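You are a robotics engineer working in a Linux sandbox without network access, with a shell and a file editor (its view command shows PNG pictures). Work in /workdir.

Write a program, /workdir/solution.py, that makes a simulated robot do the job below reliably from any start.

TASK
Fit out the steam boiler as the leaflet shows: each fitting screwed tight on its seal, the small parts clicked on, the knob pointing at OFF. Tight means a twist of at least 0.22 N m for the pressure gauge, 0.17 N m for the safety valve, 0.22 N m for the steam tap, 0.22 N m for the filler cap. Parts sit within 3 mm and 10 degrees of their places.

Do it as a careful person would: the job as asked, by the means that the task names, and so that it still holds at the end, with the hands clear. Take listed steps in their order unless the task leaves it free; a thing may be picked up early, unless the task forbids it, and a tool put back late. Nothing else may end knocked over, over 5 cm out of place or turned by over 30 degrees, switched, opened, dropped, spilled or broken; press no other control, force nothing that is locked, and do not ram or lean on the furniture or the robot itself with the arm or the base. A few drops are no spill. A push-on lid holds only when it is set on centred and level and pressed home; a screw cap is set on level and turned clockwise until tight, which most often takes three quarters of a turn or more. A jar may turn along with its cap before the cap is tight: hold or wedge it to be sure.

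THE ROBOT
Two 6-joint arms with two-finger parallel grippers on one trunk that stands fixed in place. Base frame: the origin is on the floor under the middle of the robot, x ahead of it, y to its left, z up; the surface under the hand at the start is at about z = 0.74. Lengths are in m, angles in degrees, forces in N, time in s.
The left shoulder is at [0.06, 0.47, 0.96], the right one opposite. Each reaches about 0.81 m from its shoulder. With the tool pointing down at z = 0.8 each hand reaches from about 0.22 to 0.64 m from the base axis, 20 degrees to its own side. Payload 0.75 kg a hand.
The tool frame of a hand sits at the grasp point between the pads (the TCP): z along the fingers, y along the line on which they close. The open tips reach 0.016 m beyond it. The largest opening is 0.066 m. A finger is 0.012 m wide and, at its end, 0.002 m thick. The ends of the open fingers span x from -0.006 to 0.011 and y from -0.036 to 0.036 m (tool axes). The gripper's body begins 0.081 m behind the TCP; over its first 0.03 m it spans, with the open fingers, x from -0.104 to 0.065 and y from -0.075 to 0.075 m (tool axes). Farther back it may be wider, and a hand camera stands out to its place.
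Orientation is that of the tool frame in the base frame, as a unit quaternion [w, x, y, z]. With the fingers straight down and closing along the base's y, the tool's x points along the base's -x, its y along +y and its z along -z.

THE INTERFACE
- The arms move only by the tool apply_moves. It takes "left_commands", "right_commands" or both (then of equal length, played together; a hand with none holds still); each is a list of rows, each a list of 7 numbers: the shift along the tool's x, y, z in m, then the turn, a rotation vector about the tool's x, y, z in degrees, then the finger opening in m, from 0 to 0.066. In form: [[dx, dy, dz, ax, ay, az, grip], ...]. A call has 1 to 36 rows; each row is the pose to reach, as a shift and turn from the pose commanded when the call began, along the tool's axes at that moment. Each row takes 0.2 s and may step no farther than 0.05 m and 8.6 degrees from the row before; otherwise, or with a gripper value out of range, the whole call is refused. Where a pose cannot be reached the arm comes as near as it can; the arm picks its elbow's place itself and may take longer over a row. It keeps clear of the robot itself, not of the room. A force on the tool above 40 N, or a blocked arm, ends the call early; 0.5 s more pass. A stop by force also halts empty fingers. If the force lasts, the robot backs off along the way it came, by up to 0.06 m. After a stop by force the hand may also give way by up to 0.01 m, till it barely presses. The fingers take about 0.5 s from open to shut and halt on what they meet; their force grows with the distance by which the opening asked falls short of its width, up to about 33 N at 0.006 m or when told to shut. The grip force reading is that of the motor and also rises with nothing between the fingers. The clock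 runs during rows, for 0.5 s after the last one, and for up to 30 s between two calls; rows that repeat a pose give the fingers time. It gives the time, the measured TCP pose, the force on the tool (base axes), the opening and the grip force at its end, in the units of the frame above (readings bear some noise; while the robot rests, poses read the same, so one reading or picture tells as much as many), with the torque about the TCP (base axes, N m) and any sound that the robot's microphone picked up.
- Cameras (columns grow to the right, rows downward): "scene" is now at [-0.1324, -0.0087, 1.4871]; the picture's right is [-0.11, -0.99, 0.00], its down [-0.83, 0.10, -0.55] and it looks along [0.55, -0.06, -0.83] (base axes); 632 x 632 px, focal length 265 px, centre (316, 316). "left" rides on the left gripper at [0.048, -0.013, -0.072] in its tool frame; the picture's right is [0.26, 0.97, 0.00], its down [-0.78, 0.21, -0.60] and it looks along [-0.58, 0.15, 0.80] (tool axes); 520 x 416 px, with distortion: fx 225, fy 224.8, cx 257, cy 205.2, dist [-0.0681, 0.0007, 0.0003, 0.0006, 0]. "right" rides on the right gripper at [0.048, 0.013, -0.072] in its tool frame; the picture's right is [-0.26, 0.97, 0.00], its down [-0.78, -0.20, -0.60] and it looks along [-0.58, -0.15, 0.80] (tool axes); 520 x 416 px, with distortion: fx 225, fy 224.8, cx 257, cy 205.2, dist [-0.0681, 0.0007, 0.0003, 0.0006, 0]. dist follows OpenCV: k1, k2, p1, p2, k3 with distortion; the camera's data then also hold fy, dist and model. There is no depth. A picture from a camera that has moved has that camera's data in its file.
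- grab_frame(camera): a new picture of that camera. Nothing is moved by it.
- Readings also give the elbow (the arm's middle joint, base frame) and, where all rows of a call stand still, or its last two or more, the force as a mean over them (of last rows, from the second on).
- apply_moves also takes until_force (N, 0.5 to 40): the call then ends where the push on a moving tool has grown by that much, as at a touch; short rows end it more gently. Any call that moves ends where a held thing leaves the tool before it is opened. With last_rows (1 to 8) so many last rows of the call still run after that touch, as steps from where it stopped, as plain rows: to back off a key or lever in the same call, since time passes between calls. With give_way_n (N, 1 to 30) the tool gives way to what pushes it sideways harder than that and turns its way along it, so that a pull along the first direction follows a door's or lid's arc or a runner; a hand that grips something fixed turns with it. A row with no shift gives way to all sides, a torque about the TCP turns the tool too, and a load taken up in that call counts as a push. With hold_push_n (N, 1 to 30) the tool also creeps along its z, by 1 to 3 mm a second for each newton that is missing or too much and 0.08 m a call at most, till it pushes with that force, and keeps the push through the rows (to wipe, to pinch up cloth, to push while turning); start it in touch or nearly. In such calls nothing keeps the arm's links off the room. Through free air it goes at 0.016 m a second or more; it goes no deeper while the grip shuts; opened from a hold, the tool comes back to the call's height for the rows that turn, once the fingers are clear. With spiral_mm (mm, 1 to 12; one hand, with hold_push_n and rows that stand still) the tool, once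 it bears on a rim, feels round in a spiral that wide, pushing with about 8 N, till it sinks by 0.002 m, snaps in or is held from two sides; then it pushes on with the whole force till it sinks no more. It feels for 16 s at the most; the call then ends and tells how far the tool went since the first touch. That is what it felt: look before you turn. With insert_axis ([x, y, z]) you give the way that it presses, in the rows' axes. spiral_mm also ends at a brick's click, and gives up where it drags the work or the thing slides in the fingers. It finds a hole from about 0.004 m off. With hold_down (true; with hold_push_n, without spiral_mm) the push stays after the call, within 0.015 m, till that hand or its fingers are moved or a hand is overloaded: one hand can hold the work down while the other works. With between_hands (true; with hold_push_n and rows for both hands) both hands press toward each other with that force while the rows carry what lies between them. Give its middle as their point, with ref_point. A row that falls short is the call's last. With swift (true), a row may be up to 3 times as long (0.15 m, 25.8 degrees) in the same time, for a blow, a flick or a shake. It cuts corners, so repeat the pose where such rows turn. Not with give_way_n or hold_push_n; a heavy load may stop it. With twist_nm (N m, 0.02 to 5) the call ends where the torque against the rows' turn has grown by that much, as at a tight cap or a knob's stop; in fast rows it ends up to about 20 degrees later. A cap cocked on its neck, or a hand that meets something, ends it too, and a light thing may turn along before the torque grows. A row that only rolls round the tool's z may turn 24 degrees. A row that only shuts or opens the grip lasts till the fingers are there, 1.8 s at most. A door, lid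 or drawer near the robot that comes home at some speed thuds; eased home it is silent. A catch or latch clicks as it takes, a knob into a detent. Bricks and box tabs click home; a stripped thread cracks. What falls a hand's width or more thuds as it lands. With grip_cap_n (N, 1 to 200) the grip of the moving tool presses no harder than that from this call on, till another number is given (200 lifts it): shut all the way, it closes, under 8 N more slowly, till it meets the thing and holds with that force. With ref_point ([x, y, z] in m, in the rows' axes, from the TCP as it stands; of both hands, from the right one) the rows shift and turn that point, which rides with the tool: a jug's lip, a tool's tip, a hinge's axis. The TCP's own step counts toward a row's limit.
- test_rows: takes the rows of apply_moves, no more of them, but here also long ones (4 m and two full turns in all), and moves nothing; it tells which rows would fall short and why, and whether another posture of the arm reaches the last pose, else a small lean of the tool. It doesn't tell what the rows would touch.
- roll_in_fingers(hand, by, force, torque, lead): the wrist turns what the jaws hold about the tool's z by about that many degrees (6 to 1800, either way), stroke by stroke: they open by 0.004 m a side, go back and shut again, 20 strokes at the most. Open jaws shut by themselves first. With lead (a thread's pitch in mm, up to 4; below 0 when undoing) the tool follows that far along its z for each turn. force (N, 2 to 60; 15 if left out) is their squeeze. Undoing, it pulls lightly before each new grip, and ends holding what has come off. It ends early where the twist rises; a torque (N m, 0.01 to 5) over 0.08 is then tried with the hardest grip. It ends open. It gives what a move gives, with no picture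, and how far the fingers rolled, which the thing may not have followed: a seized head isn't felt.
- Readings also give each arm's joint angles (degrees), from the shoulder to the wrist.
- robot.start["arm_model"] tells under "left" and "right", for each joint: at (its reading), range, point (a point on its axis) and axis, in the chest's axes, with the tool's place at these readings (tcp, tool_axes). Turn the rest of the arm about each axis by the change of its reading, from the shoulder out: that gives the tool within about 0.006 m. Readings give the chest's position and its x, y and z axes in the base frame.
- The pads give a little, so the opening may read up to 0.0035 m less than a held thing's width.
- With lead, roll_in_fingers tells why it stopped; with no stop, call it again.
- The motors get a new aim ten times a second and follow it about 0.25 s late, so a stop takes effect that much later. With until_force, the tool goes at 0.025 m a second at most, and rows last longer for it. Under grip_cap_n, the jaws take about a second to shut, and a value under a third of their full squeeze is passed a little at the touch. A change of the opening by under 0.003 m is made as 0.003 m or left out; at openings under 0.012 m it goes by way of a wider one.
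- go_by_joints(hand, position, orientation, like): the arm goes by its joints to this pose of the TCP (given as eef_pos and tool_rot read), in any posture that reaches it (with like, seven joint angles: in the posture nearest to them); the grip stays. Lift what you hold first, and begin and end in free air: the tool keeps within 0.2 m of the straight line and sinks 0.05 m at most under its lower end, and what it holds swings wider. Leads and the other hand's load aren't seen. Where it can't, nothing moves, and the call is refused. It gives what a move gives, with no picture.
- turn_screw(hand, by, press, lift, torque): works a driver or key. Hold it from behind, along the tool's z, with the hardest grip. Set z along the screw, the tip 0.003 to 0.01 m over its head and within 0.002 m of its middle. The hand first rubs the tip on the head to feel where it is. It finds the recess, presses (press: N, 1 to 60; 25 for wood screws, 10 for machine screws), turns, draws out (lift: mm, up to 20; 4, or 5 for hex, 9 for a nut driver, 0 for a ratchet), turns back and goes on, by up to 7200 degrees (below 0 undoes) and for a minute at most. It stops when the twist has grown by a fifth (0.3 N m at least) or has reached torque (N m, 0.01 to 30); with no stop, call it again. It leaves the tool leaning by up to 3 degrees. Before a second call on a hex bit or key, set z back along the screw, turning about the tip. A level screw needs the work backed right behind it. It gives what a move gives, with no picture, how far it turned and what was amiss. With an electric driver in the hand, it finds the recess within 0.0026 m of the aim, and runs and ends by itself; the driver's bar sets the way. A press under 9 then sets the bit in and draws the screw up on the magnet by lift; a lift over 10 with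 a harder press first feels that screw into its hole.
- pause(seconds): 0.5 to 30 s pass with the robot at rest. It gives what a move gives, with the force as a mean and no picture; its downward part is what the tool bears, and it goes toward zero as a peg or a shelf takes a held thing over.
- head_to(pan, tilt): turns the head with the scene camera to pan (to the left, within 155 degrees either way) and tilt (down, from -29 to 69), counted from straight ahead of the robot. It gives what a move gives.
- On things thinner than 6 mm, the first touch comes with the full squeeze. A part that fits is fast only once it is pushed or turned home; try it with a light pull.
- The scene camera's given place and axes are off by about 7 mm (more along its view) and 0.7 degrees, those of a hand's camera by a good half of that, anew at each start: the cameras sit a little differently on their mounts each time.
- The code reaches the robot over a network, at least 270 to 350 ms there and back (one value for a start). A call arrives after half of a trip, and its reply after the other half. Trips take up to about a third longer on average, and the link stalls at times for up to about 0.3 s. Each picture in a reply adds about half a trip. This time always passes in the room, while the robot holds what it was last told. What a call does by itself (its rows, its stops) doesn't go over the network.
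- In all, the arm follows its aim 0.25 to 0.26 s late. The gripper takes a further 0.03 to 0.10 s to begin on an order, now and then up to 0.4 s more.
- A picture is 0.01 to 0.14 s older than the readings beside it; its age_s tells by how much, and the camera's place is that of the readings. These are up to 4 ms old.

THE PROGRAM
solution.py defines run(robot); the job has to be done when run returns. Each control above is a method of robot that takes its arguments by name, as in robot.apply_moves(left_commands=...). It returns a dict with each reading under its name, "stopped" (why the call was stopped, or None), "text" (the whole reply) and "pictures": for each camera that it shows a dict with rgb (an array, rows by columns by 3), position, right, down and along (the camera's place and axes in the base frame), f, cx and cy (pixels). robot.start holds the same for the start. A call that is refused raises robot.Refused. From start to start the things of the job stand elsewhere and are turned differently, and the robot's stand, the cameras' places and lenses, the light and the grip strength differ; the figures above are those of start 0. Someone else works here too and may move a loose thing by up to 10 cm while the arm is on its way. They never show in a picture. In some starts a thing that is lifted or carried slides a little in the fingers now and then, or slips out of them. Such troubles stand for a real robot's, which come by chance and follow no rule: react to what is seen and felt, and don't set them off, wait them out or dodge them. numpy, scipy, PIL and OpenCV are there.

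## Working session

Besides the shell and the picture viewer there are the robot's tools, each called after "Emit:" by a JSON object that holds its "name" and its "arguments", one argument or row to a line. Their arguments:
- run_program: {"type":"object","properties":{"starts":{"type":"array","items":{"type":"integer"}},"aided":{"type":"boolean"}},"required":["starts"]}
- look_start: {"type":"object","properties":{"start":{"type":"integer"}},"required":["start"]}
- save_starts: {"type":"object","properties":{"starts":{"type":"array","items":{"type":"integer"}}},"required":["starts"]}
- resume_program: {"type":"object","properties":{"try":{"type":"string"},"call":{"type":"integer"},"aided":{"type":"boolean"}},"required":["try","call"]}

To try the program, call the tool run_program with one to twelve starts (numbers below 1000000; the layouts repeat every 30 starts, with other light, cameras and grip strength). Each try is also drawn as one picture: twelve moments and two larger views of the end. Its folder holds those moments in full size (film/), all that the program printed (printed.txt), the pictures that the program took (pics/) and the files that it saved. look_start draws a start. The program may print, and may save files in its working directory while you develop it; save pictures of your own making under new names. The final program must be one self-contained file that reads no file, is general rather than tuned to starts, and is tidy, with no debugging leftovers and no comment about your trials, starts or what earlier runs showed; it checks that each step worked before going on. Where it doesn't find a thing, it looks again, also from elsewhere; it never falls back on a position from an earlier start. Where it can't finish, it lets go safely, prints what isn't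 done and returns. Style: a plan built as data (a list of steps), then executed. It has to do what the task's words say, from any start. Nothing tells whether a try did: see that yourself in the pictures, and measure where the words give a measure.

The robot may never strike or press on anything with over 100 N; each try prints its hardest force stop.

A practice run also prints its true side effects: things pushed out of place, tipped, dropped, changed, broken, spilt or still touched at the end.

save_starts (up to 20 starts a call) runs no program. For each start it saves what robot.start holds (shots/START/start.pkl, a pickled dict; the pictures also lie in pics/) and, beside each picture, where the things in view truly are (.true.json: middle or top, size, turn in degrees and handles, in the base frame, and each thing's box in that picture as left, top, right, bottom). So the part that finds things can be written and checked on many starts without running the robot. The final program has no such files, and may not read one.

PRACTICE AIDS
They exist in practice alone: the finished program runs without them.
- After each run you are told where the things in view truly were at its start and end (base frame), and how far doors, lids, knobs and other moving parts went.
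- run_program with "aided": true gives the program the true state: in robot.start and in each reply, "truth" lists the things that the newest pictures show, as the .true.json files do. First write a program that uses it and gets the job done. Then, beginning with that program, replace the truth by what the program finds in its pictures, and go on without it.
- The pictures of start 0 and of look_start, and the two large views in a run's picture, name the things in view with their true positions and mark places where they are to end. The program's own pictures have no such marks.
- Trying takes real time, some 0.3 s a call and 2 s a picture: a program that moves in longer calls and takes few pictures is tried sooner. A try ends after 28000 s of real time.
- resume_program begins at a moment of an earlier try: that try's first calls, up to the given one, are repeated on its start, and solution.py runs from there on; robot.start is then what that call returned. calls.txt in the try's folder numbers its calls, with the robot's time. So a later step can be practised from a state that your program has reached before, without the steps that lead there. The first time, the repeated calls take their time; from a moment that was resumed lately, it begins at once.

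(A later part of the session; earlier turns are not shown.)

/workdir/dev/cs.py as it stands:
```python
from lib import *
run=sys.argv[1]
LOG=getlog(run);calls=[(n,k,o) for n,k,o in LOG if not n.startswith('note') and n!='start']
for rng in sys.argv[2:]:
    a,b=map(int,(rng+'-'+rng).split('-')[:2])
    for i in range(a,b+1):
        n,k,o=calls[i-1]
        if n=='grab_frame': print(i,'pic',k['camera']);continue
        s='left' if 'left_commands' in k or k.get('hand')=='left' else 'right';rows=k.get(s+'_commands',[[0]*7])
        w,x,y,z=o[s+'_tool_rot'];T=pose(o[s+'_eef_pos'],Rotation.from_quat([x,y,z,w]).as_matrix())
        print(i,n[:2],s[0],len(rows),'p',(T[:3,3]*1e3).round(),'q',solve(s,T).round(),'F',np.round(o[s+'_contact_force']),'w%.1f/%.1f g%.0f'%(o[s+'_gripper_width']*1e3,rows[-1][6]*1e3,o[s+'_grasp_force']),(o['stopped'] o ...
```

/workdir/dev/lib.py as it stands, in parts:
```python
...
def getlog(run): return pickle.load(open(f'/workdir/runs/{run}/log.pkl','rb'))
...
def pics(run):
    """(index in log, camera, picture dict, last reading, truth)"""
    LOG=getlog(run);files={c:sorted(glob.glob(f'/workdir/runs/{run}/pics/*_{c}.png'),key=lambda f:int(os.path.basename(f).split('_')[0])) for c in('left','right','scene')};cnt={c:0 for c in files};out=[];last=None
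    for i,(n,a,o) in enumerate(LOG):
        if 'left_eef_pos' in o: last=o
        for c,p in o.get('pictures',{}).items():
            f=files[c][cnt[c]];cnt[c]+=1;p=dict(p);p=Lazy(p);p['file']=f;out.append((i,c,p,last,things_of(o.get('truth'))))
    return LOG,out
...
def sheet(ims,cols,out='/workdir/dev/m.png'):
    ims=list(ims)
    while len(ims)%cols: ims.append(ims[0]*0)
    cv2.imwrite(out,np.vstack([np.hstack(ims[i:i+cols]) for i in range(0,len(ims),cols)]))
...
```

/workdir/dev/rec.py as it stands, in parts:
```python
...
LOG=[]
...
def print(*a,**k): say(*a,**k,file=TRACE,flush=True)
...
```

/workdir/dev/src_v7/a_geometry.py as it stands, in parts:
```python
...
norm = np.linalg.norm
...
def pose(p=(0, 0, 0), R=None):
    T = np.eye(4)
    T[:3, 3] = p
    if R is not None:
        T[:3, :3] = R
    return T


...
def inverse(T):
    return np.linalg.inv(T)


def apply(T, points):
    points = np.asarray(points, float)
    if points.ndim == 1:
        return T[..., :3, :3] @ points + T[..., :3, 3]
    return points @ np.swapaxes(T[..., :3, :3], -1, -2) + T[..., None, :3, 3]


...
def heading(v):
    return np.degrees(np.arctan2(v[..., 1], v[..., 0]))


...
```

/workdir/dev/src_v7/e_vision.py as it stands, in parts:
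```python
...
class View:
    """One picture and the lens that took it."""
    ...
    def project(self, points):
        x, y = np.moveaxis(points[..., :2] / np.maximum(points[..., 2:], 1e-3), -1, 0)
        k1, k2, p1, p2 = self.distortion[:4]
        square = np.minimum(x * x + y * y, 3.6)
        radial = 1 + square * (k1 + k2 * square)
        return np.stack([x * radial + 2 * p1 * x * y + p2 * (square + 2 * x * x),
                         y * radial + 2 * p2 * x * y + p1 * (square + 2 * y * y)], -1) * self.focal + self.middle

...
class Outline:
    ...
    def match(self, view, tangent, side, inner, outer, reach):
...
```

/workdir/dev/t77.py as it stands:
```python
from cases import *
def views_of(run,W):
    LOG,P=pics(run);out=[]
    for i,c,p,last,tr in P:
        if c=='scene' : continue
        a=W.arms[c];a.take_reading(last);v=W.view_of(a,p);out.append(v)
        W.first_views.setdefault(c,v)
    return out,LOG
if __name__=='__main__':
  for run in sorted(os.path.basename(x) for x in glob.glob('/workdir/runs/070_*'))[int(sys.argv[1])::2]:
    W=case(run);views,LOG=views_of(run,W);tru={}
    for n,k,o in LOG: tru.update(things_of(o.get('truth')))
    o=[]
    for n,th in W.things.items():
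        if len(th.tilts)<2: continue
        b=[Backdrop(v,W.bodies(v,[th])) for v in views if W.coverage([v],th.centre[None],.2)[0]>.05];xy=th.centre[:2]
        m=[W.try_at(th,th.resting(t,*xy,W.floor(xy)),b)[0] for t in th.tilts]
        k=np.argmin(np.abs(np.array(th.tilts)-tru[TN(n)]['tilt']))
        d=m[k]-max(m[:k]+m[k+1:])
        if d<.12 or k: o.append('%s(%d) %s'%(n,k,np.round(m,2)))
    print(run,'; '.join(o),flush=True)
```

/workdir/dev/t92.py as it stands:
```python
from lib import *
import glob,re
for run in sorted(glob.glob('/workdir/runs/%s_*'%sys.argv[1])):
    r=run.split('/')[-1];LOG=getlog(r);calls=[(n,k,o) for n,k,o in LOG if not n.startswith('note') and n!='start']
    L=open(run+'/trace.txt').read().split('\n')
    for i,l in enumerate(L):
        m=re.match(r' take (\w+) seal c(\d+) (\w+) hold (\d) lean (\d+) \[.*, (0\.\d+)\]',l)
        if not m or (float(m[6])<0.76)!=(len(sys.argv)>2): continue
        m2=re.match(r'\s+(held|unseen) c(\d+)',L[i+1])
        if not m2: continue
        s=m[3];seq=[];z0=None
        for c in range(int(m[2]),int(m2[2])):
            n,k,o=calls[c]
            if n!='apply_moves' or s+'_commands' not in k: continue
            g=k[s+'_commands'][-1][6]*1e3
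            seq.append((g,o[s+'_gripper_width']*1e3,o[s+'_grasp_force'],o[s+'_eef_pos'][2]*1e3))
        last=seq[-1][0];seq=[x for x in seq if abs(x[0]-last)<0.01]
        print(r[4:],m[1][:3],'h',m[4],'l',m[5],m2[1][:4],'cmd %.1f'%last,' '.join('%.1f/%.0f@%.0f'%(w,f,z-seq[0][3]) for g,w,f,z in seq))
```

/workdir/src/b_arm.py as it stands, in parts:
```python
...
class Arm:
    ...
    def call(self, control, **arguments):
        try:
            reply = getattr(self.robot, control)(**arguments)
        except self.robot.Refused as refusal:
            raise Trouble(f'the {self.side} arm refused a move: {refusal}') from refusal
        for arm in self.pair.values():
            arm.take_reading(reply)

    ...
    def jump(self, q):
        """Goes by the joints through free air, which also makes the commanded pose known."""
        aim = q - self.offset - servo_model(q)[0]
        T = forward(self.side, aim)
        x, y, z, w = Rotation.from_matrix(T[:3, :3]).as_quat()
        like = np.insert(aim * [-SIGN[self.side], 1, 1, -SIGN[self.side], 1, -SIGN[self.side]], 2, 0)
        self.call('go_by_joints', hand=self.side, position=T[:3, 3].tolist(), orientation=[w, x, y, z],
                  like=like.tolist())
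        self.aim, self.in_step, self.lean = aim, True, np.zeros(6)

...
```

```bash
cd /workdir/dev && cat > t93.py <<'EOF'
from lib import *
import glob,re
rows=[]
for run in sorted(sum((glob.glob('/workdir/runs/%s_*'%a) for a in sys.argv[1:]),[])):
    r=run.split('/')[-1];LOG=getlog(r);calls=[(n,k,o) for n,k,o in LOG if not n.startswith('note') and n!='start']
    L=open(run+'/trace.txt').read().split('\n')
    for i,l in enumerate(L):
        m=re.match(r' take (\w+) seal c(\d+) (\w+) hold (\d) lean (\d+) \[.*, (0\.\d+)\] y(\S+) t(\d+)',l)
        if not m or float(m[6])<0.76 or m[1] not in('green','black') or int(m[8])>2: continue
        m2=re.match(r'\s+(held|unseen) c(\d+)',L[i+1])
        if not m2: continue
        s=m[3];seq=[]
        for c in range(int(m[2]),int(m2[2])):
            n,k,o=calls[c]
            if n!='apply_moves' or s+'_commands' not in k: continue
            w,x,y,z=o[s+'_tool_rot'];R=Rotation.from_quat([x,y,z,w]).as_matrix()
            seq.append((k[s+'_commands'][-1][6]*1e3,o[s+'_gripper_width']*1e3,o[s+'_grasp_force'],np.array(o[s+'_eef_pos'])*1e3,heading(R[:,1]),R,np.array(o[s+'_contact_force']),c+1))
        last=seq[-1][0];j=[i for i,x in enumerate(seq) if abs(x[0]-last)<0.01][0];a,b=seq[j-1],seq[j]
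        rel=(b[4]-float(m[7]))%180
        rows.append((m[1],rel,'%s c%d %s l%s %s cmd %.1f  pre %.1f/%.0f  %.1f/%.0f  rel %.0f'%(r,b[7],m[1][:3],m[5],m2[1][:4],last,a[1],a[2],b[1],b[2],rel),(b[5].T@(b[3]-a[3])).round(1),(b[5].T@(b[6]-a[6])).round(1)))
for r in sorted(rows,key=lambda r:r[:2]): print(*r[2:])
EOF
python t93.py 073
```

```text
073_start71 c58 bla l0 unse cmd 49.3  pre 52.9/0  50.4/4  rel 119 [ 0.  -0.3  0. ] [-8.1  2.2  0.3]
073_start70 c113 bla l7 unse cmd 48.8  pre 53.8/0  49.7/4  rel 132 [-0.  -0.4 -0. ] [-0.3 -1.4  1. ]
073_start70 c64 bla l7 unse cmd 49.3  pre 53.0/0  49.7/2  rel 132 [-0.  -0.5 -0.2] [-10.9   1.9   0.4]
073_start70 c148 bla l7 held cmd 48.3  pre 53.3/0  48.4/0  rel 132 [ 0.1  0.1 -0. ] [0.9 0.2 1.2]
073_start65 c100 gre l7 unse cmd 27.3  pre 32.0/0  29.1/12  rel 3 [-1.4  0.3 -0.3] [0.5 0.1 2.9]
073_start76 c61 gre l15 unse cmd 27.8  pre 31.9/0  29.3/9  rel 3 [-0.1  0.4  0. ] [ 1.6  0.1 -1. ]
073_start76 c168 gre l15 unse cmd 27.8  pre 31.9/0  29.6/10  rel 5 [-0.5 -0.4 -0.1] [-1.6 -0.2  0.6]
073_start76 c127 gre l15 unse cmd 26.8  pre 31.9/0  29.3/15  rel 8 [ 0.3  0.4 -0. ] [4.4 0.5 0.4]
073_start76 c94 gre l15 unse cmd 27.3  pre 31.5/0  29.3/12  rel 8 [-0.4  0.7  0.1] [-4.6 -0.4  3.1]
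073_start69 c59 gre l7 held cmd 27.8  pre 32.0/0  28.2/0  rel 12 [0. 0. 0.] [0.5 1.2 0.3]
073_start65 c168 gre l7 held cmd 27.8  pre 31.6/1  27.9/1  rel 16 [ 0.   0.5 -0.1] [-0.4 -0.7 -0.7]
073_start60 c61 gre l0 unse cmd 27.8  pre 31.8/0  26.6/28  rel 19 [-1.1 -0.7  0.2] [-13.2  -1.7   4.5]
073_start76 c232 gre l45 unse cmd 25.1  pre 30.0/0  27.4/12  rel 25 [1.3 0.8 0.1] [1.4 2.5 1.1]
073_start60 c89 gre l0 held cmd 27.3  pre 31.8/0  27.8/2  rel 26 [ 0.   0.1 -0. ] [10.2  1.6  1. ]
073_start76 c202 gre l45 unse cmd 25.6  pre 29.6/0  27.4/12  rel 35 [-0.   0.1 -0. ] [0.1 2.2 0.8]
073_start64 c65 gre l7 unse cmd 27.8  pre 32.0/0  29.4/9  rel 138 [0. 0. 0.] [-1.   1.6 -0.8]
073_start64 c105 gre l7 held cmd 26.8  pre 31.6/0  29.3/13  rel 139 [0. 0. 0.] [-1.  -0.5  0.5]
073_start74 c65 gre l7 unse cmd 27.8  pre 32.0/0  28.8/4  rel 148 [0. 0. 0.] [-0.6  0.8 -0.2]
073_start74 c96 gre l7 unse cmd 27.3  pre 31.7/0  28.3/6  rel 149 [0.  0.  0.1] [ 6.4 -0.5 -2. ]
073_start37 c69 gre l0 held cmd 27.8  pre 31.9/0  27.9/0  rel 150 [-0.   0.1  0. ] [ 0.7 -0.5  0.2]
073_start78 c65 gre l15 unse cmd 27.8  pre 32.0/0  27.5/30  rel 151 [0.2 0.5 0.2] [-10.5   0.8   7.9]
073_start78 c97 gre l15 held cmd 27.3  pre 32.0/0  27.9/3  rel 157 [-0.1 -0.3  0. ] [-10.2   1.3   1.9]
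073_start79 c66 gre l7 held cmd 27.8  pre 32.0/0  28.2/0  rel 163 [ 0.1 -0.8 -0. ] [-4.2  0.6 -0. ]
073_start61 c93 gre l7 held cmd 27.3  pre 31.8/0  28.9/6  rel 175 [-1.5 -0.8  0.3] [-7.5  0.6  1.7]
073_start65 c67 gre l7 unse cmd 27.8  pre 32.0/0  29.4/11  rel 176 [0.  0.1 0.1] [ 8.  -0.1 -0.2]
073_start61 c61 gre l7 unse cmd 27.8  pre 31.8/0  29.2/9  rel 177 [0. 0. 0.] [ 1.6  0.6 -0.2]
```

```bash
cd /workdir/dev && cat t84.py; cat mf.py; python cs.py 073_start60 186-240; ls ../runs/073_start60/pics | tr '\n' ' '
```

```text
from cases import *
from t77 import views_of
ims=[]
for run in ('071_start78','071_start64'):
    W=case(run);V,L=views_of(run,W);_,P=pics(run);P=[p for p in P if p[1]!='scene'];c=[]
    for j,(v,(i,cam,p,last,tr)) in enumerate(zip(V,P)):
        g=tr.get('pressure gauge')
        if not g: continue
        loc=apply(inverse(W.camera(v)),g['centre']);uv=v.project(loc)
        if v.contains(uv,15) and loc[2]>0: c.append((g['tilt']>30,norm(loc),j,v,uv,g))
    for tilted in (True,False):
        for _,d,j,v,m,g in sorted([x for x in c if x[0]==tilted],key=lambda x:x[1])[:7 if tilted else 2]:
            k=200/(225*.09/d);im=cv2.warpAffine(v.rgb[:,:,::-1].copy(),np.array([[k,0,100-k*m[0]],[0,k,100-k*m[1]]]),(200,200),flags=cv2.INTER_CUBIC)
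            cv2.putText(im,'%d %.2f t%d'%(j,d,g['tilt']),(3,14),0,.5,(255,255,255),1);ims.append(im)
    print(g)
sheet(ims,6,'/tmp/m.png')
"""mf.py RUN:CALL[:kind] ... -> the last fit at or before each call, drawn"""
import subprocess,sys,os
src=open('/workdir/dev/fits.py').read().split("if __name__")[0];exec(src)
ims=[];cache={}
for a in sys.argv[1:]:
    run,c=a.split(':')[:2];run=run if '_' in run else os.environ.get('R','069')+'_start'+run
    if run not in cache: cache={run:load_run(run,os.environ.get('CK','survey'))}
    W,L,P,calls=cache[run];base=int(os.environ.get('BASE',0))
    i,f=[(i,f) for i,(n,f,o) in enumerate(L) if n=='note:fit' and f['name'] and calls[i]+base<=int(c)][-1]
    p=[p for p in P if p[0]<i][-1];f=max([g for n,g,o in L[p[0]:i+1] if n=='note:fit' and g['name']==f['name']],key=lambda g:g['merit']);th=W.things[f['name']];t=p[4].get(TN(f['name']),{})
    print(len(ims),a,'c%d'%(calls[i]+base),f['kind'],f['name'],'%.2f/%.2f'%(f['agree'],f['merit']),(apply(f['T'],th.shape.centre)*1e3).round(),'t%.0f'%angle_between(f['T'][:3,2],UP),'|',t.get('centre'),t.get('tilt'))
    W.adopt(f['errors'],W.doubt);v=view_at(W,p);o=Outline(v,th.shape,inverse(W.camera(v))@f['T'],W.hand_bodies(v),2)
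    uv=v.project(apply(inverse(W.camera(v))@f['T'],th.shape.corners));lo,hi=uv.min(0),uv.max(0);m=(lo+hi)/2;k=125/(max((hi-lo).max(),30)*.9)
    im=cv2.warpAffine(v.rgb[:,:,::-1].copy(),np.array([[k,0,125-k*m[0]],[0,k,125-k*m[1]]]),(250,250),flags=cv2.INTER_CUBIC)
    if o.count:
        for q,g in zip(v.project(o.points),o.weight*(np.abs(o.offset)<.8)): cv2.circle(im,tuple(((q-m)*k+125).round().astype(int)),1,(255,255,0) if g>.25 else (255,0,255),-1)
    im=np.ascontiguousarray(im[::-1,::-1]);cv2.putText(im,'%d %s %.2f'%(len(ims),f['kind'],f['merit']),(3,14),0,.5,(255,255,255),1);ims.append(im)
sheet(ims,min(4,len(ims)),'/tmp/m.png')
186 pic right
187 ap r 2 p [485. -88. 886.] q [ 41.  44.  56.   4.  73. -21.] F [6. 7. 3.] w6.7/0.0 g27 
188 pic right
189 ap r 2 p [485. -88. 884.] q [ 41.  44.  56.   4.  73. -21.] F [1. 0. 3.] w6.7/0.0 g27 
190 ap r 2 p [485. -88. 884.] q [ 41.  44.  56.   4.  73. -21.] F [-10.  -9.  -0.] w6.7/0.0 g27 
191 ap r 2 p [486. -87. 885.] q [ 41.  44.  56.   4.  73. -21.] F [-18. -15.  -2.] w6.7/0.0 g27 
192 ap r 2 p [486. -87. 882.] q [ 41.  44.  56.   4.  73. -21.] F [-17. -13.  -1.] w6.7/0.0 g27 
193 ap r 2 p [486. -87. 881.] q [ 41.  44.  56.   4.  73. -21.] F [-18. -16.  -2.] w6.7/0.0 g26 
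194 ap r 2 p [486. -87. 881.] q [ 41.  44.  56.   4.  73. -21.] F [-4. -4.  4.] w6.7/0.0 g26 
195 ap r 2 p [486. -87. 880.] q [ 41.  45.  56.   4.  73. -21.] F [-8. -7.  5.] w6.7/0.0 g27 
196 pic right
197 ap r 2 p [487. -87. 880.] q [ 41.  45.  56.   4.  73. -21.] F [13. 10. 14.] w6.7/0.0 g27 
198 ap r 2 p [486. -87. 880.] q [ 41.  45.  56.   4.  73. -21.] F [2. 2. 9.] w6.7/0.0 g26 
199 ap r 2 p [486. -87. 880.] q [ 41.  44.  56.   4.  73. -21.] F [3. 3. 7.] w6.7/0.0 g27 
200 ap r 2 p [485. -88. 880.] q [ 41.  44.  56.   4.  73. -21.] F [-6. -6.  4.] w6.7/0.0 g26 
201 ap r 2 p [485. -88. 880.] q [ 41.  45.  56.   4.  73. -21.] F [-13. -12.   0.] w6.7/0.0 g26 
202 ap r 2 p [485. -88. 880.] q [ 41.  45.  55.   4.  74. -21.] F [-6. -7.  4.] w6.7/0.0 g27 
203 ap r 2 p [485. -88. 880.] q [ 41.  44.  56.   4.  73. -21.] F [ 9.  6. 11.] w6.7/0.0 g27 
204 ap r 2 p [485. -88. 880.] q [ 41.  44.  56.   4.  73. -21.] F [-15. -14.   5.] w6.7/0.0 g26 
205 ap r 2 p [485. -88. 880.] q [ 41.  45.  56.   4.  73. -21.] F [-18. -17.   3.] w6.7/0.0 g27 
206 ap r 2 p [485. -88. 880.] q [ 41.  45.  56.   4.  73. -21.] F [-10.  -9.   6.] w6.7/0.0 g27 
207 pic right
208 ap r 2 p [483. -86. 881.] q [ 41.  45.  55.   4.  73. -20.] F [ 0.  2. 12.] w14.8/15.4 g0 
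209 ap r 6 p [483. -86. 912.] q [ 41.  43.  52.   4.  78. -20.] F [ 0.  1. -8.] w15.5/15.4 g0 
210 pic right
211 ap r 3 p [497. -91. 914.] q [40. 38. 62.  2. 65. -9.] F [19. 16. -0.] w22.6/22.2 g0 
212 pic right
213 ap r 2 p [496. -92. 907.] q [40. 38. 64.  2. 63. -9.] F [3. 3. 5.] w22.6/22.2 g0 
214 ap r 2 p [496. -92. 903.] q [40. 38. 64.  2. 63. -8.] F [-5. -4.  4.] w22.6/22.2 g0 
215 ap r 2 p [498. -91. 900.] q [40. 38. 65.  2. 61. -9.] F [3. 3. 5.] w22.6/22.2 g0 
216 ap r 2 p [498. -91. 900.] q [40. 38. 65.  2. 61. -9.] F [3. 4. 4.] w22.6/22.2 g0 
217 ap r 2 p [497. -92. 897.] q [40. 38. 65.  2. 62. -9.] F [-10.  -8.  -0.] w22.6/22.2 g0 
218 pic right
219 ap r 2 p [497. -91. 895.] q [40. 39. 65.  2. 61. -9.] F [4. 4. 5.] w22.6/22.2 g0 
220 ap r 2 p [497. -92. 892.] q [40. 39. 65.  2. 61. -9.] F [3. 2. 5.] w22.6/22.2 g0 
221 ap r 2 p [497. -92. 890.] q [40. 39. 66.  2. 60. -9.] F [-1. -1.  5.] w22.6/22.2 g0 
222 ap r 2 p [497. -92. 888.] q [40. 39. 66.  2. 60. -9.] F [2. 4. 5.] w22.6/22.2 g0 
223 ap r 2 p [497. -92. 886.] q [40. 39. 66.  2. 60. -9.] F [ 0. -0.  5.] w22.6/22.2 g0 
224 ap r 2 p [498. -92. 884.] q [40. 39. 66.  2. 60. -9.] F [-1.  0.  6.] w22.6/22.2 g0 
225 ap r 2 p [498. -93. 880.] q [40. 40. 66.  2. 60. -9.] F [-5. -7.  2.] w22.6/22.2 g0 
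226 ap r 2 p [497. -93. 877.] q [40. 40. 66.  2. 60. -9.] F [-15. -13.  -1.] w22.6/22.2 g0 
227 ap r 2 p [497. -93. 877.] q [40. 40. 66.  3. 60. -9.] F [-10. -10.   3.] w22.6/22.2 g0 
228 ap r 2 p [498. -92. 876.] q [40. 40. 66.  3. 59. -9.] F [-4. -5.  6.] w22.9/22.2 g1 
229 ap r 2 p [499. -92. 876.] q [40. 40. 66.  3. 59. -9.] F [-3. -3.  8.] w22.6/22.2 g1 
230 ap r 1 p [499. -91. 874.] q [40. 40. 66.  2. 58. -9.] F [11.  8. 11.] w22.6/22.2 g0 
231 ap r 2 p [499. -92. 874.] q [40. 40. 67.  2. 57. -9.] F [12.  9. 15.] w22.6/22.2 g0 
232 ap r 2 p [499. -92. 874.] q [40. 39. 68.  2. 56. -8.] F [ 9.  6. 16.] w22.2/22.2 g0 
233 ap r 2 p [499. -92. 873.] q [40. 39. 68.  2. 56. -8.] F [13.  8. 19.] w22.2/22.2 g0 
234 ap r 2 p [497. -91. 872.] q [40. 39. 69.  2. 56. -8.] F [ 9.  6. 17.] w22.6/22.2 g0 
235 ap r 2 p [496. -91. 871.] q [40. 39. 69.  2. 56. -8.] F [ 4.  3. 20.] w22.6/22.2 g0 
236 ap r 2 p [494. -93. 863.] q [40. 40. 69.  3. 56. -9.] F [ 2.  2. 22.] w22.2/22.2 g0 
237 ap r 4 p [494. -93. 863.] q [40. 40. 69.  2. 56. -9.] F [4. 3. 1.] w22.6/22.2 g0 
238 ap r 5 p [492. -93. 902.] q [40. 37. 66.  2. 61. -8.] F [ 0. -0. -8.] w22.6/22.2 g0 
239 ap r 2 p [494. -93. 906.] q [40. 37. 66.  2. 62. -9.] F [ 7.  7. -5.] w65.9/66.0 g0 
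240 pic right
000_left.json 000_left.png 000_right.json 000_right.png 000_scene.json 000_scene.png 003_scene.json 003_scene.png 007_left.json 007_left.png 009_left.json 009_left.png 015_left.json 015_left.png 017_left.json 017_left.png 020_left.json 020_left.png 023_left.json 023_left.png 025_left.json 025_left.png 028_left.json 028_left.png 031_left.json 031_left.png 034_left.json 034_left.png 036_left.json 036_left.png 041_right.json 041_right.png 043_right.json 043_right.png 047_right.json 047_right.png 051_right.json 051_right.png 053_right.json 053_right.png 056_right.json 056_right.png 058_right.json 058_right.png 061_right.json 061_right.png 063_right.json 063_right.png 067_right.json 067_right.png 071_left.json 071_left.png 073_left.json 073_left.png 087_left.json 087_left.png 095_left.json 095_left.png 097_left.json 097_left.png 100_left.json 100_left.png 102_left.json 102_left.png 104_left.json 104_left.png 124_left.json 124_left.png 127_left.json 127_left.png 135_left.json 135_left.png 140_right.json 140_right.png 142_right.json 142_right.png 154_right.json 154_right.png 162_right.json 162_right.png 164_right.json 164_right.png 167_right.json 167_right.png 169_right.json 169_right.png 171_right.json 171_right.png 187_right.json 187_right.png 189_right.json 189_right.png 199_right.json 199_right.png 201_right.json 201_right.png 204_right.json 204_right.png 211_right.json 211_right.png 213_right.json 213_right.png 219_right.json 219_right.png 221_right.json 221_right.png 229_right.json 229_right.png 241_right.json 241_right.png 244_right.json 244_right.png 246_right.json 246_right.png 252_right.json 252_right.png 276_right.json 276_right.png 281_right.json 281_right.png 283_right.json 283_right.png 285_right.json 285_right.png 288_right.json 288_right.png 305_right.json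 305_right.png 307_right.json 307_right.png 309_right.json 309_right.png 313_right.json 313_right.png 
```

```bash
cd /workdir && cat src/i_grasps.py
```

```text
# ---------------------------------------------------------------------------- choosing how to take a thing

HOVER = 0.04
DESCENT = list(shift(z=np.array([0, 0.015, HOVER])))
REGRASP_COST = 2.0
TAKEABLE = 4.0
SHOVE = 0.035
ATTITUDES = np.array([(tilt, azimuth, roll) for tilt in range(0, 66, 8) for roll in range(0, 360, 20)
                      for azimuth in range(-60, 61, 15 if tilt else 360)], float).T
Grasp = namedtuple('Grasp', 'arm hold tool point index')
Pusher = namedtuple('Pusher', 'arm width end load')
Shove = namedtuple('Shove', 'cost pusher tool way', defaults=[None] * 3)


def awkwardness(arm, tools, width, bulks, moves=DESCENT):
    """The cost of each tool pose, with these moves from it; infinite where there is no reach or no room."""
    cost = (angle_between(tools[:, :3, 2], -UP) / 60) ** 2
    cost[cost > 1.4] = np.inf
    spare, room = np.full(len(tools), 99.0), np.full(len(tools), 1.0)
    q = arm.joints_for(tools)
    cost += ramp(q[:, 2], 70, 40) ** 2 + ramp(q[:, 4], 35, 15) ** 2
    for move in moves:
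        open_ = np.isfinite(cost)
        spare[open_] = np.minimum(spare[open_], slack(arm.joints_for(move @ tools[open_])))
        cost[spare < 0] = np.inf
    for move in moves:
        open_ = np.isfinite(cost)
        if open_.any():
            room[open_] = np.minimum(room[open_], clearance(move @ tools[open_], hand_balls(width), bulks))
        cost[room < 1.5 * MM] = np.inf
    return cost + ramp(spare, 16, 0) ** 2 + 2 * ramp(room, 9 * MM, 0) ** 2


def pusher(arm, rake=None, in_hand=None):
    """A hand's shut fingertips, or the top end of a part that it holds by the foot."""
    if rake is None:
        return Pusher(arm, 0, TIP - 4 * MM * UP, hand_balls(0)[:12])
    return Pusher(arm, rake.holds[-1].width, apply(in_hand, (rake.height - 3 * MM) * UP), rake.surface(in_hand))


class Planner(Mover):
    """Chooses the arm, the grasp, and any shove or stop on the table by which a thing gets to its place."""

    def grasp_costs(self, holds, T, bulks, play=0.005, dropping=False):
        """The cost of each grasp on a thing at pose T, by arm, hold, lean and azimuth."""
        costs = np.full((2, len(holds), len(LEANS), len(AZIMUTHS)), np.inf, np.float32)
        for i, arm in enumerate(self.arms.values()):
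            for j, hold in enumerate(holds):
                tools = above(T, max(0, MM - hold.low) * dropping) @ hold.tools[hold.fits.any(1)]
                costs[i, j, hold.fits.any(1)] = awkwardness(arm, tools.reshape(-1, 4, 4), hold.opening(play),
                                                            bulks).reshape(tools.shape[:2]) + 0.3 * j
        return costs

    def grasp_at(self, holds, index):
        side, kind, lean, azimuth = index
        hold = holds[kind]
        return Grasp(self.arms[SIDES[side]], hold, hold.tools[lean, azimuth], hold.points[lean], tuple(index))

    def best_grasp(self, hold, T, bulks, across):
        """The easiest grasp without play; its fingers close square to a level direction, if one is given."""
        costs = self.grasp_costs([hold], T, bulks, 0) + 5 * ((T @ hold.tools)[..., :3, 1] @ across) ** 2
        if np.isinf(costs.min()):
            raise Trouble('there is no room for a hand')
        return self.grasp_at([hold], np.unravel_index(costs.argmin(), costs.shape))

    def by_spin(self, thing, T, spins, bulks, dropping=False):
        """The poses that T gives at these steps of spin, and what each grasp costs there."""
        costs = self.grasp_costs(thing.holds, T, bulks, 0.004, dropping)
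        return [(T @ rot('z', AZIMUTHS[k]), np.roll(costs, -k, -1)) for k in spins]

    def free_spots(self, thing, bulks):
        """Free places on the table: one between the arms and one in front of each."""
        points = np.c_[GRID[8::3, ::3].reshape(-1, 2), np.full(GRID[8::3, ::3].size // 2, TABLE + 0.01)]
        inland = -TABLE_TOP.moved(self.boiler).distance(points) - 0.015
        room = np.min([inland] + [bulk.distance(points) for bulk in bulks], 0) - thing.shape.radius
        crowding = np.where(room > 0.006, 0.08 * ramp(room, 0.05, 0), np.inf)
        far = [norm(points - SHOULDER[side], axis=1) for side in SIDES]
        wishes = [np.maximum(*far)] + [norm(points[:, :2] - (0.42, 0.33 * SIGN[side]), axis=1) / 3 for side in SIDES]
        return [points[np.argmin(wish + crowding), :2] for wish in wishes]

    def stops(self, thing, bulks, dropping, tilts=None):
        """The poses in which the thing could be set down on its way, with the grasps' costs."""
        found = []
        for x, y in self.free_spots(thing, bulks):
            for tilt in tilts or thing.tilts:
                T = thing.resting(tilt, 0, 0, TABLE)
                spins = [k for k, spin in enumerate(AZIMUTHS) if thing.lowest(T @ rot('z', spin)) > TABLE - 2 * MM]
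                for yaw in [0] if tilt == 0 else range(0, 360 * (tilt < 160), 30):
                    found += self.by_spin(thing, shift(x, y) @ rot('z', yaw) @ T, spins, bulks, dropping)
        return found

    def taking_costs(self, thing, T, bulks):
        """The costs of the grasps that fit. A rising hand strays along its reach, so rings are best pinched across it."""
        costs = np.where([hold.fits for hold in thing.holds], self.grasp_costs(thing.holds, T, bulks), np.inf)
        for j, hold in enumerate(thing.holds):
            for i, side in enumerate(SIDES):
                costs[i, j] += hold.loose * ((T @ hold.tools)[..., :3, 1] @ unit(T[:3, 3] - SHOULDER[side])) ** 2
            if hold.low < 0 and thing.lowest(T) < self.floor(apply(T, thing.shape.corners)[:, :2]).min() - hold.low:
                costs[:, j] = np.inf
        return costs

    def plan_transfer(self, thing, goals, bulks):
        """The first carry of the cheapest way to one of the goals: its cost, the grasp, the pose to set the
        thing at, and whether that is a goal."""
        taking = self.taking_costs(thing, thing.T, bulks)
        own = np.where([hold.fits for hold in thing.holds], 0, np.inf).astype(np.float32)
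        places, onward = goals, 2 * np.array([cost for _, cost in goals]) + own
        for side, kind, lean, _ in thing.tried:
            onward[:, side, kind, max(lean - 1, 0):lean + 2] += 1.5
        if (taking + onward).min() > REGRASP_COST + 1:
            stops = self.stops(thing, bulks, False)
            places, retaking = goals + stops, np.array([cost for _, cost in stops]) + own
            setting = np.array([cost for _, cost in self.stops(thing, bulks, True)]) + own \
                if thing.name in PEG_SEATS else retaking
            for _ in range(2):
                rest = (retaking + onward.min(0)).min((1, 2, 3, 4), keepdims=True)
                onward = np.vstack([onward[:len(goals)], setting + rest + REGRASP_COST])
        total = taking + onward
        place, *index = np.unravel_index(total.argmin(), total.shape)
        return total.min(), self.grasp_at(thing.holds, index), places[place][0], place < len(goals)

    def escapes(self, thing, bulks):
        """The straight ways along which a thing could slide to where it can be taken: cost, direction and length."""
        points, edge, found = thing.surface(above(thing.T, 3 * MM))[:, :3], TABLE_TOP.moved(self.boiler), []
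        least = min(0, *(bulk.distance(points).min() for bulk in bulks)) - MM
        for way in rot('z', AZIMUTHS)[:, :3, 0]:
            for length in np.arange(0.02, 0.2, 0.02):
                swept = points + way * np.array([length, length - 0.01])[:, None, None]
                if min(bulk.distance(swept).min() for bulk in bulks) < least or edge.distance(swept).max() > -0.015:
                    break
                cost = self.taking_costs(thing, pose(way * length) @ thing.T, bulks).min()
                if cost < TAKEABLE - 0.4:
                    found.append((length / SHOVE + cost / 2, way, length))
                    break
        return sorted(found, key=lambda escape: escape[0])

    def shove_at(self, pusher, thing, T, way, bulks, bound=np.inf):
        """The easiest shove along a way for a thing at pose T: low down and with room to spare, if that can be."""
        own, heights = [bulk.moved(T) for bulk in thing.bulks], thing.surface(T)[:, 2]
        moves, balls = np.array(DESCENT + [pose(way * SHOVE)]), np.vstack([pusher.load, hand_balls(pusher.width)])
        best = Shove(bound)
        for rise in np.arange(0, max(np.ptp(heights) - 0.014, MM), 0.005):
            line = np.r_[apply(T, thing.shape.centre)[:2], heights.min() + 0.011 + rise] - np.outer(range(80), way * MM)
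            room = np.min([bulk.distance(line + lift * UP) for bulk in own for lift in (0, 0.01, 0.02)], 0)
            for standoff, handicap in ((0.018, 70 * rise), (0.012, 70 * rise + 0.5)):
                if handicap > best.cost or room[0] > -MM:
                    break
                tools = from_above(pusher.arm.side, line[np.argmax(room > standoff)], *ATTITUDES) @ pose(-pusher.end)
                costs = awkwardness(pusher.arm, tools, pusher.width, bulks, moves) + handicap
                for i in np.argsort(costs)[:min(60, np.sum(costs < best.cost))]:
                    path = moves @ tools[i]
                    if min(clearance(path[:-1], balls, own).min(), clearance(path, pusher.load, bulks).min()) > 2 * MM:
                        best = Shove(costs[i], pusher, tools[i], way)
                        break
        return best if best.pusher else Shove(np.inf)

    def plan_shove(self, pusher, thing, escapes, bulks):
        """The first shove along the cheapest escape that this pusher can see through."""
        best = Shove(np.inf)
        for cost, way, length in escapes:
            first = self.shove_at(pusher, thing, thing.T, way, bulks, 2 * (best.cost - cost))
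            last = pose(way * (length - 0.025)) @ thing.T
            if first.pusher and (length < 0.05 or self.shove_at(pusher, thing, last, way, bulks).pusher):
                best = first._replace(cost=cost + first.cost / 2)
        return best

    def rake_costs(self, rake, thing, escapes, bulks):
        """For each grasp on the rake, the cost of shoving the thing clear with it."""
        hold, costs = rake.holds[-1], np.full((2, len(rake.holds), len(LEANS), len(AZIMUTHS)), np.inf, np.float32)
        for i, arm in enumerate(self.arms.values()):
            for lean in np.flatnonzero(hold.fits.any(1)):
                costs[i, -1, lean] = self.plan_shove(pusher(arm, rake, inverse(hold.tools[lean, 0])), thing, escapes, bulks).cost
        return costs - min(costs.min(), 99)
```

```bash
cd /workdir/dev && cat t77.py | head -30; cat > crop.py <<'EOF'
"""crop.py RUN NAME call... -> crops round a thing (by my last fit or truth) in the pictures at these calls"""
from lib import *
run,name=sys.argv[1:3];L,P=pics(run);cnt=np.cumsum([not n.startswith('note') and n!='start' for n,_,_ in L]);ims=[]
span=float(os.environ.get('S',.06))
for c in sys.argv[3:]:
    i,cam,p,last,tr=[p for p in P if cnt[p[0]]<=int(c)][-1];v=View(p);g=tr[name]
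    if 'box' in g and isinstance(g['box'],dict): b=g['box'].get(cam)
    else: b=g.get('box')
    C=pose(p['position'],np.array([p['right'],p['down'],p['along']]).T);loc=apply(inverse(C),g['centre'])
    m=np.array([(b[0]+b[2])/2,(b[1]+b[3])/2]) if b is not None else v.project(loc)
    k=320/(225*span/norm(loc));im=cv2.warpAffine(v.rgb[:,:,::-1].copy(),np.array([[k,0,160-k*m[0]],[0,k,160-k*m[1]]]),(320,320),flags=cv2.INTER_CUBIC)
    im=np.ascontiguousarray(im[::-1,::-1]);cv2.putText(im,'c%d t%d'%(cnt[i],g['tilt']),(3,14),0,.5,(255,255,255),1);ims.append(im)
sheet(ims,min(3,len(ims)),'/tmp/m.png')
EOF
python crop.py 073_start60 'green seal' 188 196 207 210 218 240
```

```text
from cases import *
def views_of(run,W):
    LOG,P=pics(run);out=[]
    for i,c,p,last,tr in P:
        if c=='scene' : continue
        a=W.arms[c];a.take_reading(last);v=W.view_of(a,p);out.append(v)
        W.first_views.setdefault(c,v)
    return out,LOG
if __name__=='__main__':
  for run in sorted(os.path.basename(x) for x in glob.glob('/workdir/runs/070_*'))[int(sys.argv[1])::2]:
    W=case(run);views,LOG=views_of(run,W);tru={}
    for n,k,o in LOG: tru.update(things_of(o.get('truth')))
    o=[]
    for n,th in W.things.items():
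        if len(th.tilts)<2: continue
        b=[Backdrop(v,W.bodies(v,[th])) for v in views if W.coverage([v],th.centre[None],.2)[0]>.05];xy=th.centre[:2]
        m=[W.try_at(th,th.resting(t,*xy,W.floor(xy)),b)[0] for t in th.tilts]
        k=np.argmin(np.abs(np.array(th.tilts)-tru[TN(n)]['tilt']))
        d=m[k]-max(m[:k]+m[k+1:])
        if d<.12 or k: o.append('%s(%d) %s'%(n,k,np.round(m,2)))
    print(run,'; '.join(o),flush=True)
```

View /tmp/m.png

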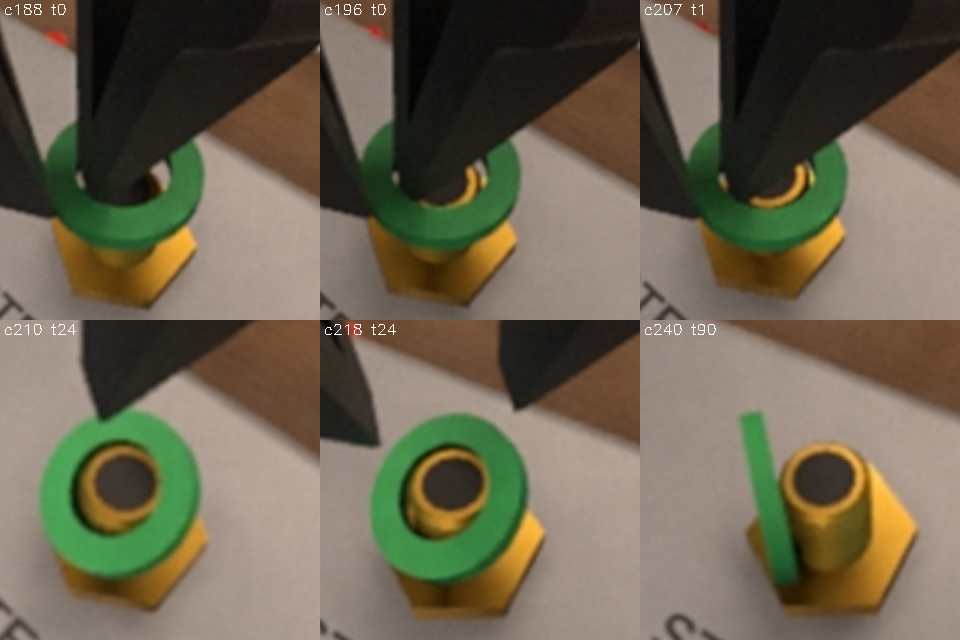

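```bash
cd /workdir/dev && python crop.py 073_start61 'green seal' 298 301 329 335 360 392; python cs.py 073_start61 310-326 345-357
```

```text
310 ap r 2 p [547. -54. 895.] q [ 36.  43.  61.  21.  47. 151.] F [5. 4. 5.] w21.8/22.2 g0 
311 ap r 2 p [546. -54. 894.] q [ 36.  43.  62.  21.  46. 150.] F [3. 4. 6.] w21.8/22.2 g0 
312 ap r 2 p [546. -55. 892.] q [ 36.  43.  62.  21.  46. 150.] F [4. 3. 5.] w21.8/22.2 g0 
313 ap r 2 p [545. -56. 888.] q [ 36.  44.  62.  21.  47. 151.] F [-18. -13.   0.] w21.8/22.2 g0 
314 ap r 2 p [547. -54. 888.] q [ 36.  44.  61.  21.  46. 150.] F [6. 5. 8.] w21.8/22.2 g0 
315 ap r 2 p [547. -54. 888.] q [ 36.  44.  61.  21.  46. 150.] F [4. 4. 6.] w21.8/22.2 g0 
316 ap r 2 p [547. -54. 888.] q [ 36.  44.  61.  21.  46. 150.] F [-14. -10.   3.] w21.8/22.2 g0 
317 ap r 1 p [547. -54. 887.] q [ 36.  44.  62.  21.  46. 150.] F [ 9.  6. 10.] w21.8/22.2 g0 
318 ap r 2 p [547. -54. 885.] q [ 36.  44.  62.  21.  45. 150.] F [15. 12. 13.] w21.8/22.2 g0 
319 ap r 2 p [547. -55. 882.] q [ 36.  44.  63.  21.  44. 150.] F [14. 10. 14.] w21.8/22.2 g0 
320 ap r 1 p [546. -55. 880.] q [ 36.  44.  63.  21.  44. 150.] F [15. 10. 15.] w21.8/22.2 g0 
321 ap r 2 p [546. -55. 879.] q [ 36.  44.  63.  21.  44. 150.] F [-3. -1. 15.] w21.8/22.2 g0 
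322 ap r 2 p [546. -55. 879.] q [ 36.  44.  63.  21.  44. 149.] F [ 3.  2. 20.] w21.8/22.2 g0 
323 ap r 2 p [546. -55. 879.] q [ 36.  44.  64.  21.  44. 149.] F [ 6.  4. 23.] w21.8/22.2 g0 
324 ap r 2 p [546. -55. 878.] q [ 36.  44.  63.  21.  44. 149.] F [-5. -3. 23.] w21.8/22.2 g0 
325 ap r 2 p [546. -55. 878.] q [ 36.  44.  63.  21.  44. 149.] F [-4. -2. 26.] w21.8/22.2 g0 
326 ap r 6 p [546. -55. 878.] q [ 36.  44.  63.  21.  44. 149.] F [-5. -4. -1.] w21.8/22.2 g0 
345 ap r 2 p [551. -58. 881.] q [ 32.  45.  65.  40.  44. 121.] F [-12.  -6.   4.] w22.6/22.2 g0 
346 ap r 2 p [551. -58. 882.] q [ 32.  45.  65.  40.  44. 120.] F [-6. -4.  7.] w22.6/22.2 g0 
347 ap r 2 p [551. -58. 881.] q [ 32.  45.  65.  39.  44. 121.] F [-17.  -9.   3.] w22.6/22.2 g0 
348 ap r 2 p [551. -58. 881.] q [ 32.  45.  65.  39.  44. 120.] F [-6. -4.  6.] w22.6/22.2 g0 
349 ap r 2 p [551. -58. 881.] q [ 32.  45.  65.  40.  44. 119.] F [2. 2. 7.] w22.6/22.2 g0 
350 ap r 2 p [551. -58. 880.] q [ 32.  45.  66.  41.  44. 119.] F [2. 2. 8.] w22.6/22.2 g0 
351 ap r 2 p [552. -58. 878.] q [ 32.  45.  66.  41.  43. 119.] F [16. 10. 14.] w22.6/22.2 g0 
352 ap r 2 p [552. -58. 878.] q [ 32.  45.  66.  41.  43. 118.] F [17. 11. 16.] w22.6/22.2 g0 
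353 ap r 2 p [551. -59. 878.] q [ 32.  44.  67.  41.  42. 118.] F [14. 10. 17.] w22.6/22.2 g0 
354 ap r 2 p [551. -59. 877.] q [ 32.  44.  67.  41.  42. 118.] F [14. 12. 20.] w22.6/22.2 g0 
355 ap r 2 p [551. -59. 877.] q [ 32.  44.  67.  41.  42. 118.] F [15. 13. 21.] w22.6/22.2 g0 
356 ap r 2 p [551. -59. 876.] q [ 32.  44.  67.  41.  42. 118.] F [20. 14. 24.] w22.6/22.2 g0 
357 ap r 7 p [550. -59. 876.] q [ 32.  44.  67.  42.  42. 118.] F [-8. -5. -1.] w22.6/22.2 g0 
```

View /tmp/m.png

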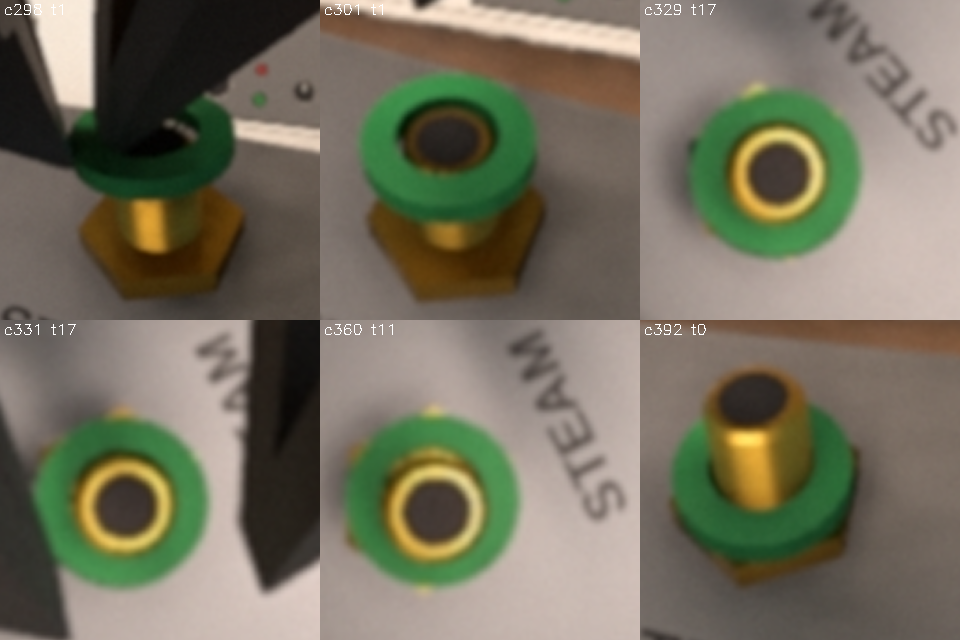

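```bash
cd /workdir/dev && python t92.py 072 | grep -E " (red|blu) " | cut -c1-150; python t92.py 072 x | cut -c1-150| head -30; diff <(sed -n '/def take/,/def check_hand/p' src_v7/j_hands.py) <(sed -n '/def take/,/def check_hand/p' ../src/j_hands.py) | head -40; grep -n -A6 "^def seal" src_v7/f_things.py
```

```text
11c11,13
<         arm.home_in(target, grasp.point, 0.8 * MM)
---
>         arm.home_in(target, grasp.point, (0.6 if hold.loose else 0.8) * MM)
>         if 0 < hold.low < MM:
>             arm.inch(arm.error(target, grasp.point), 2 * MM, grasp.point)
13,15c15,16
<             width = hold.width - 0.5 * MM * (thing.misses % 4)
<             self.set_grip(arm, width + (0.004 if hold.low > 0 else -0.0033))  # on a peg, this brings it into line
<             self.set_grip(arm, width)
---
>             self.set_grip(arm, hold.width + 0.004)
>             self.set_grip(arm, hold.width - 0.5 * MM * (thing.misses % 3))
23,24c24,33
<         self.rise(arm, pace=0.08 if hold.loose else 0.12)
<         self.check_hand(arm, self.look(arm))
---
>         if hold.loose:
>             arm.ease_up(7 * MM, grasp.point)
>         self.rise(arm, pace=0.12)
>         view = self.look(arm)
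>         try:
>             self.check_hand(arm, view)
>         except Trouble:
>             self.confirm(thing, [view])
>             arm.held = None
>             raise Trouble(f'the {thing.name} has stayed where it was') from None
132c141
<             for height, across in ((14, 3), (4, 1.5), (3, 0.3)):
---
>             for height, across in ((14, 3), (4, 1.5), (3, 0.45)):
120:def seal(name, colour, inner, outer):
121-    """A ring is pinched so lightly that it stays round; on its peg the fingertips can reach past it."""
122-    holds = [Hold(-4, 2 * outer - 3.2, 6, leans=(0, 45), loose=True), Hold(0.2, 2 * outer - 2.2, leans=(0, 55), loose=True)]
123-    return Thing(name, colour, ring(colour, inner, outer, 4), [post(outer, 0, 4)], holds=holds, squeeze=20)
124-
125-
126-def lens(name, colour, radius):
```

```bash
cd /workdir/dev && grep -h -A1 " take \(red\|blue\) seal" ../runs/072_*/trace.txt | cut -c1-120 | head -12
```

```text
 take red seal c270 left hold 0 lean 15 [0.481, 0.391, 0.764] y-55.0 t0
  held w26.0 m0.92 [ 0.1  0.1  0.1 -0.2 -1.  -4.4]
--
 take blue seal c343 left hold 0 lean 0 [0.441, 0.448, 0.764] y-55.0 t0
  held w22.9 m0.91 [-0.4  0.2 -0.4 -0.1 -2.4 -2.4]
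--
 take red seal c332 left hold 0 lean 30 [0.418, 0.319, 0.764] y-117.0 t0
  held w25.9 m0.92 [-1.2  0.1 -0.7  2.  -1.   2. ]
--
 take red seal c286 left hold 0 lean 30 [0.505, 0.377, 0.764] y-89.0 t0
  held w25.2 m1.07 [ 0.1  0.   0.7 -0.7  0.4  0.4]
--
```

```bash
cd /workdir/dev && for f in ../runs/072_*/trace.txt; do echo $f | cut -c13-20; sed -n '/== red seal/,$p' $f | grep -v "sight\|^ck\|^==\|sink" | cut -c1-110 | awk '/ take/{printf "\n %s h%s l%s %s %s:",$2,$7,$9,$5,$12;next} /held/{printf " %s",$2;next} /seat/{printf " seat %s %s",$(NF-2),$NF;next} /push/{printf " push";next} {printf " | %s",$0}'; echo; done
```

```text
start37/

 red h0 l15 left 0.764]: w26.0 seat 0.863] t1 push seat 0.847] t0
 blue h0 l0 left 0.764]: w22.9 seat 0.863] t4 push seat 0.847] t0 | END t775 cpu 60 c419 black seal FAILED
start60/

 red h0 l30 left 0.764]: w25.9 seat 0.863] t1 push seat 0.854] t19 push seat 0.847] t0 | END t835 cpu 74 c435 black seal FAILED; green seal FAILED
start61/

 red h0 l30 left 0.764]: w25.2 seat 0.863] t0 | red seal, try 1: something is in the way of the left hand
 red h1 l34 left 0.863]: w23.7 seat 0.863] t4 push seat 0.847] t0 | END t841 cpu 90 c403 black seal FAILED; green seal FAILED; red seal +1
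start64/

 red h0 l30 left 0.764]: w25.4 seat 0.863] t1 push seat 0.847] t0
 blue h0 l15 left 0.764]: w22.7 seat 0.863] t2 push seat 0.853] t12 push seat 0.847] t0 | END t948 cpu 67 c572 black seal FAILED; green seal +1
start65/

 red h0 l22 left 0.764]: w25.0 seat 0.863] t1 push seat 0.847] t0 push seat 0.847] t0 | END t885 cpu 95 c449 black seal FAILED; green seal FAILED
start69/

 red h0 l30 left 0.764]: w24.5 | red seal, try 1: something is in the way of the left hand |   set c348 [413. 384. 742.] t0 [0.411, 0.383, 0.742] y-101.0 t0
 red h1 l30 left 0.742]: | red seal, try 2: the red seal is not seen in the hand |   set c382 [412. 384. 742.] t0 [0.409, 0.375, 0.742] y-117.0 t0
 red h1 l30 left 0.742]: w23.5 seat 0.862] t10 | red seal, try 3: something is in the way of the left hand push seat 0.847] t0 | END t1032 cpu 90 c477 black seal FAILED; green seal FAILED; red seal +3
start70/

 red h0 l22 left 0.764]: | red seal, try 1: the red seal is not seen in the hand |   set c375 [423. 288. 742.] t0 [0.435, 0.29, 0.742] y82.0 t0
 red h1 l22 left 0.742]: | red seal, try 2: the red seal is not seen in the hand |   set c409 [424. 288. 742.] t0 [0.433, 0.291, 0.742] y82.0 t0
 red h1 l23 left 0.742]: w23.1 seat 0.858] t69 | red seal, try 3: the red seal is not on its stud
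 red h1 l32 left 0.858]: w26.0 seat 0.863] t3 push seat 0.847] t0 | END t1104 cpu 135 c548 black seal FAILED; green seal FAILED; red seal +3
start71/

 red h0 l45 left 0.764]: w25.4 seat 0.863] t1 push seat 0.847] t0 | END t947 cpu 134 c415 black seal FAILED; green seal FAILED
start74/

 red h0 l7 left 0.764]: | red seal, try 1: the red seal is not seen in the hand |   set c336 [376. 432. 742.] t0 [0.388, 0.436, 0.742] y-174.0 t0
 red h1 l15 left 0.742]: w24.1 seat 0.86] t43 push seat 0.858] t69 seat on seat
 red h1 l46 left 0.858]: w25.7 seat 0.862] t2 push seat 0.847] t0 | END t966 cpu 85 c495 black seal FAILED; green seal FAILED; red seal +2
start76/

start78/

 red h0 l1 left 0.764]: w25.2 |   set c343 [314.   1. 742.] t0 [0.313, -0.001, 0.742] y162.0 t0
 red h1 l22 right 0.742]: w24.1 | red seal, try 1: something is in the way of the right hand |   set c396 [315.   1. 742.] t0 [0.308, -0.002, 0.742] y178.0 t0
 red h1 l23 right 0.742]: | red seal, try 2: the red seal is not seen in the hand |   set c435 [ 400. -360.  742.] t0 [0.356, -0.067, 0.742] y178.0 t0
 red h1 l23 right 0.742]: w23.5 seat 0.863] t1 push seat 0.847] t0 | END t1042 cpu 77 c541 black seal FAILED; green seal FAILED; red seal +2
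start79/
```

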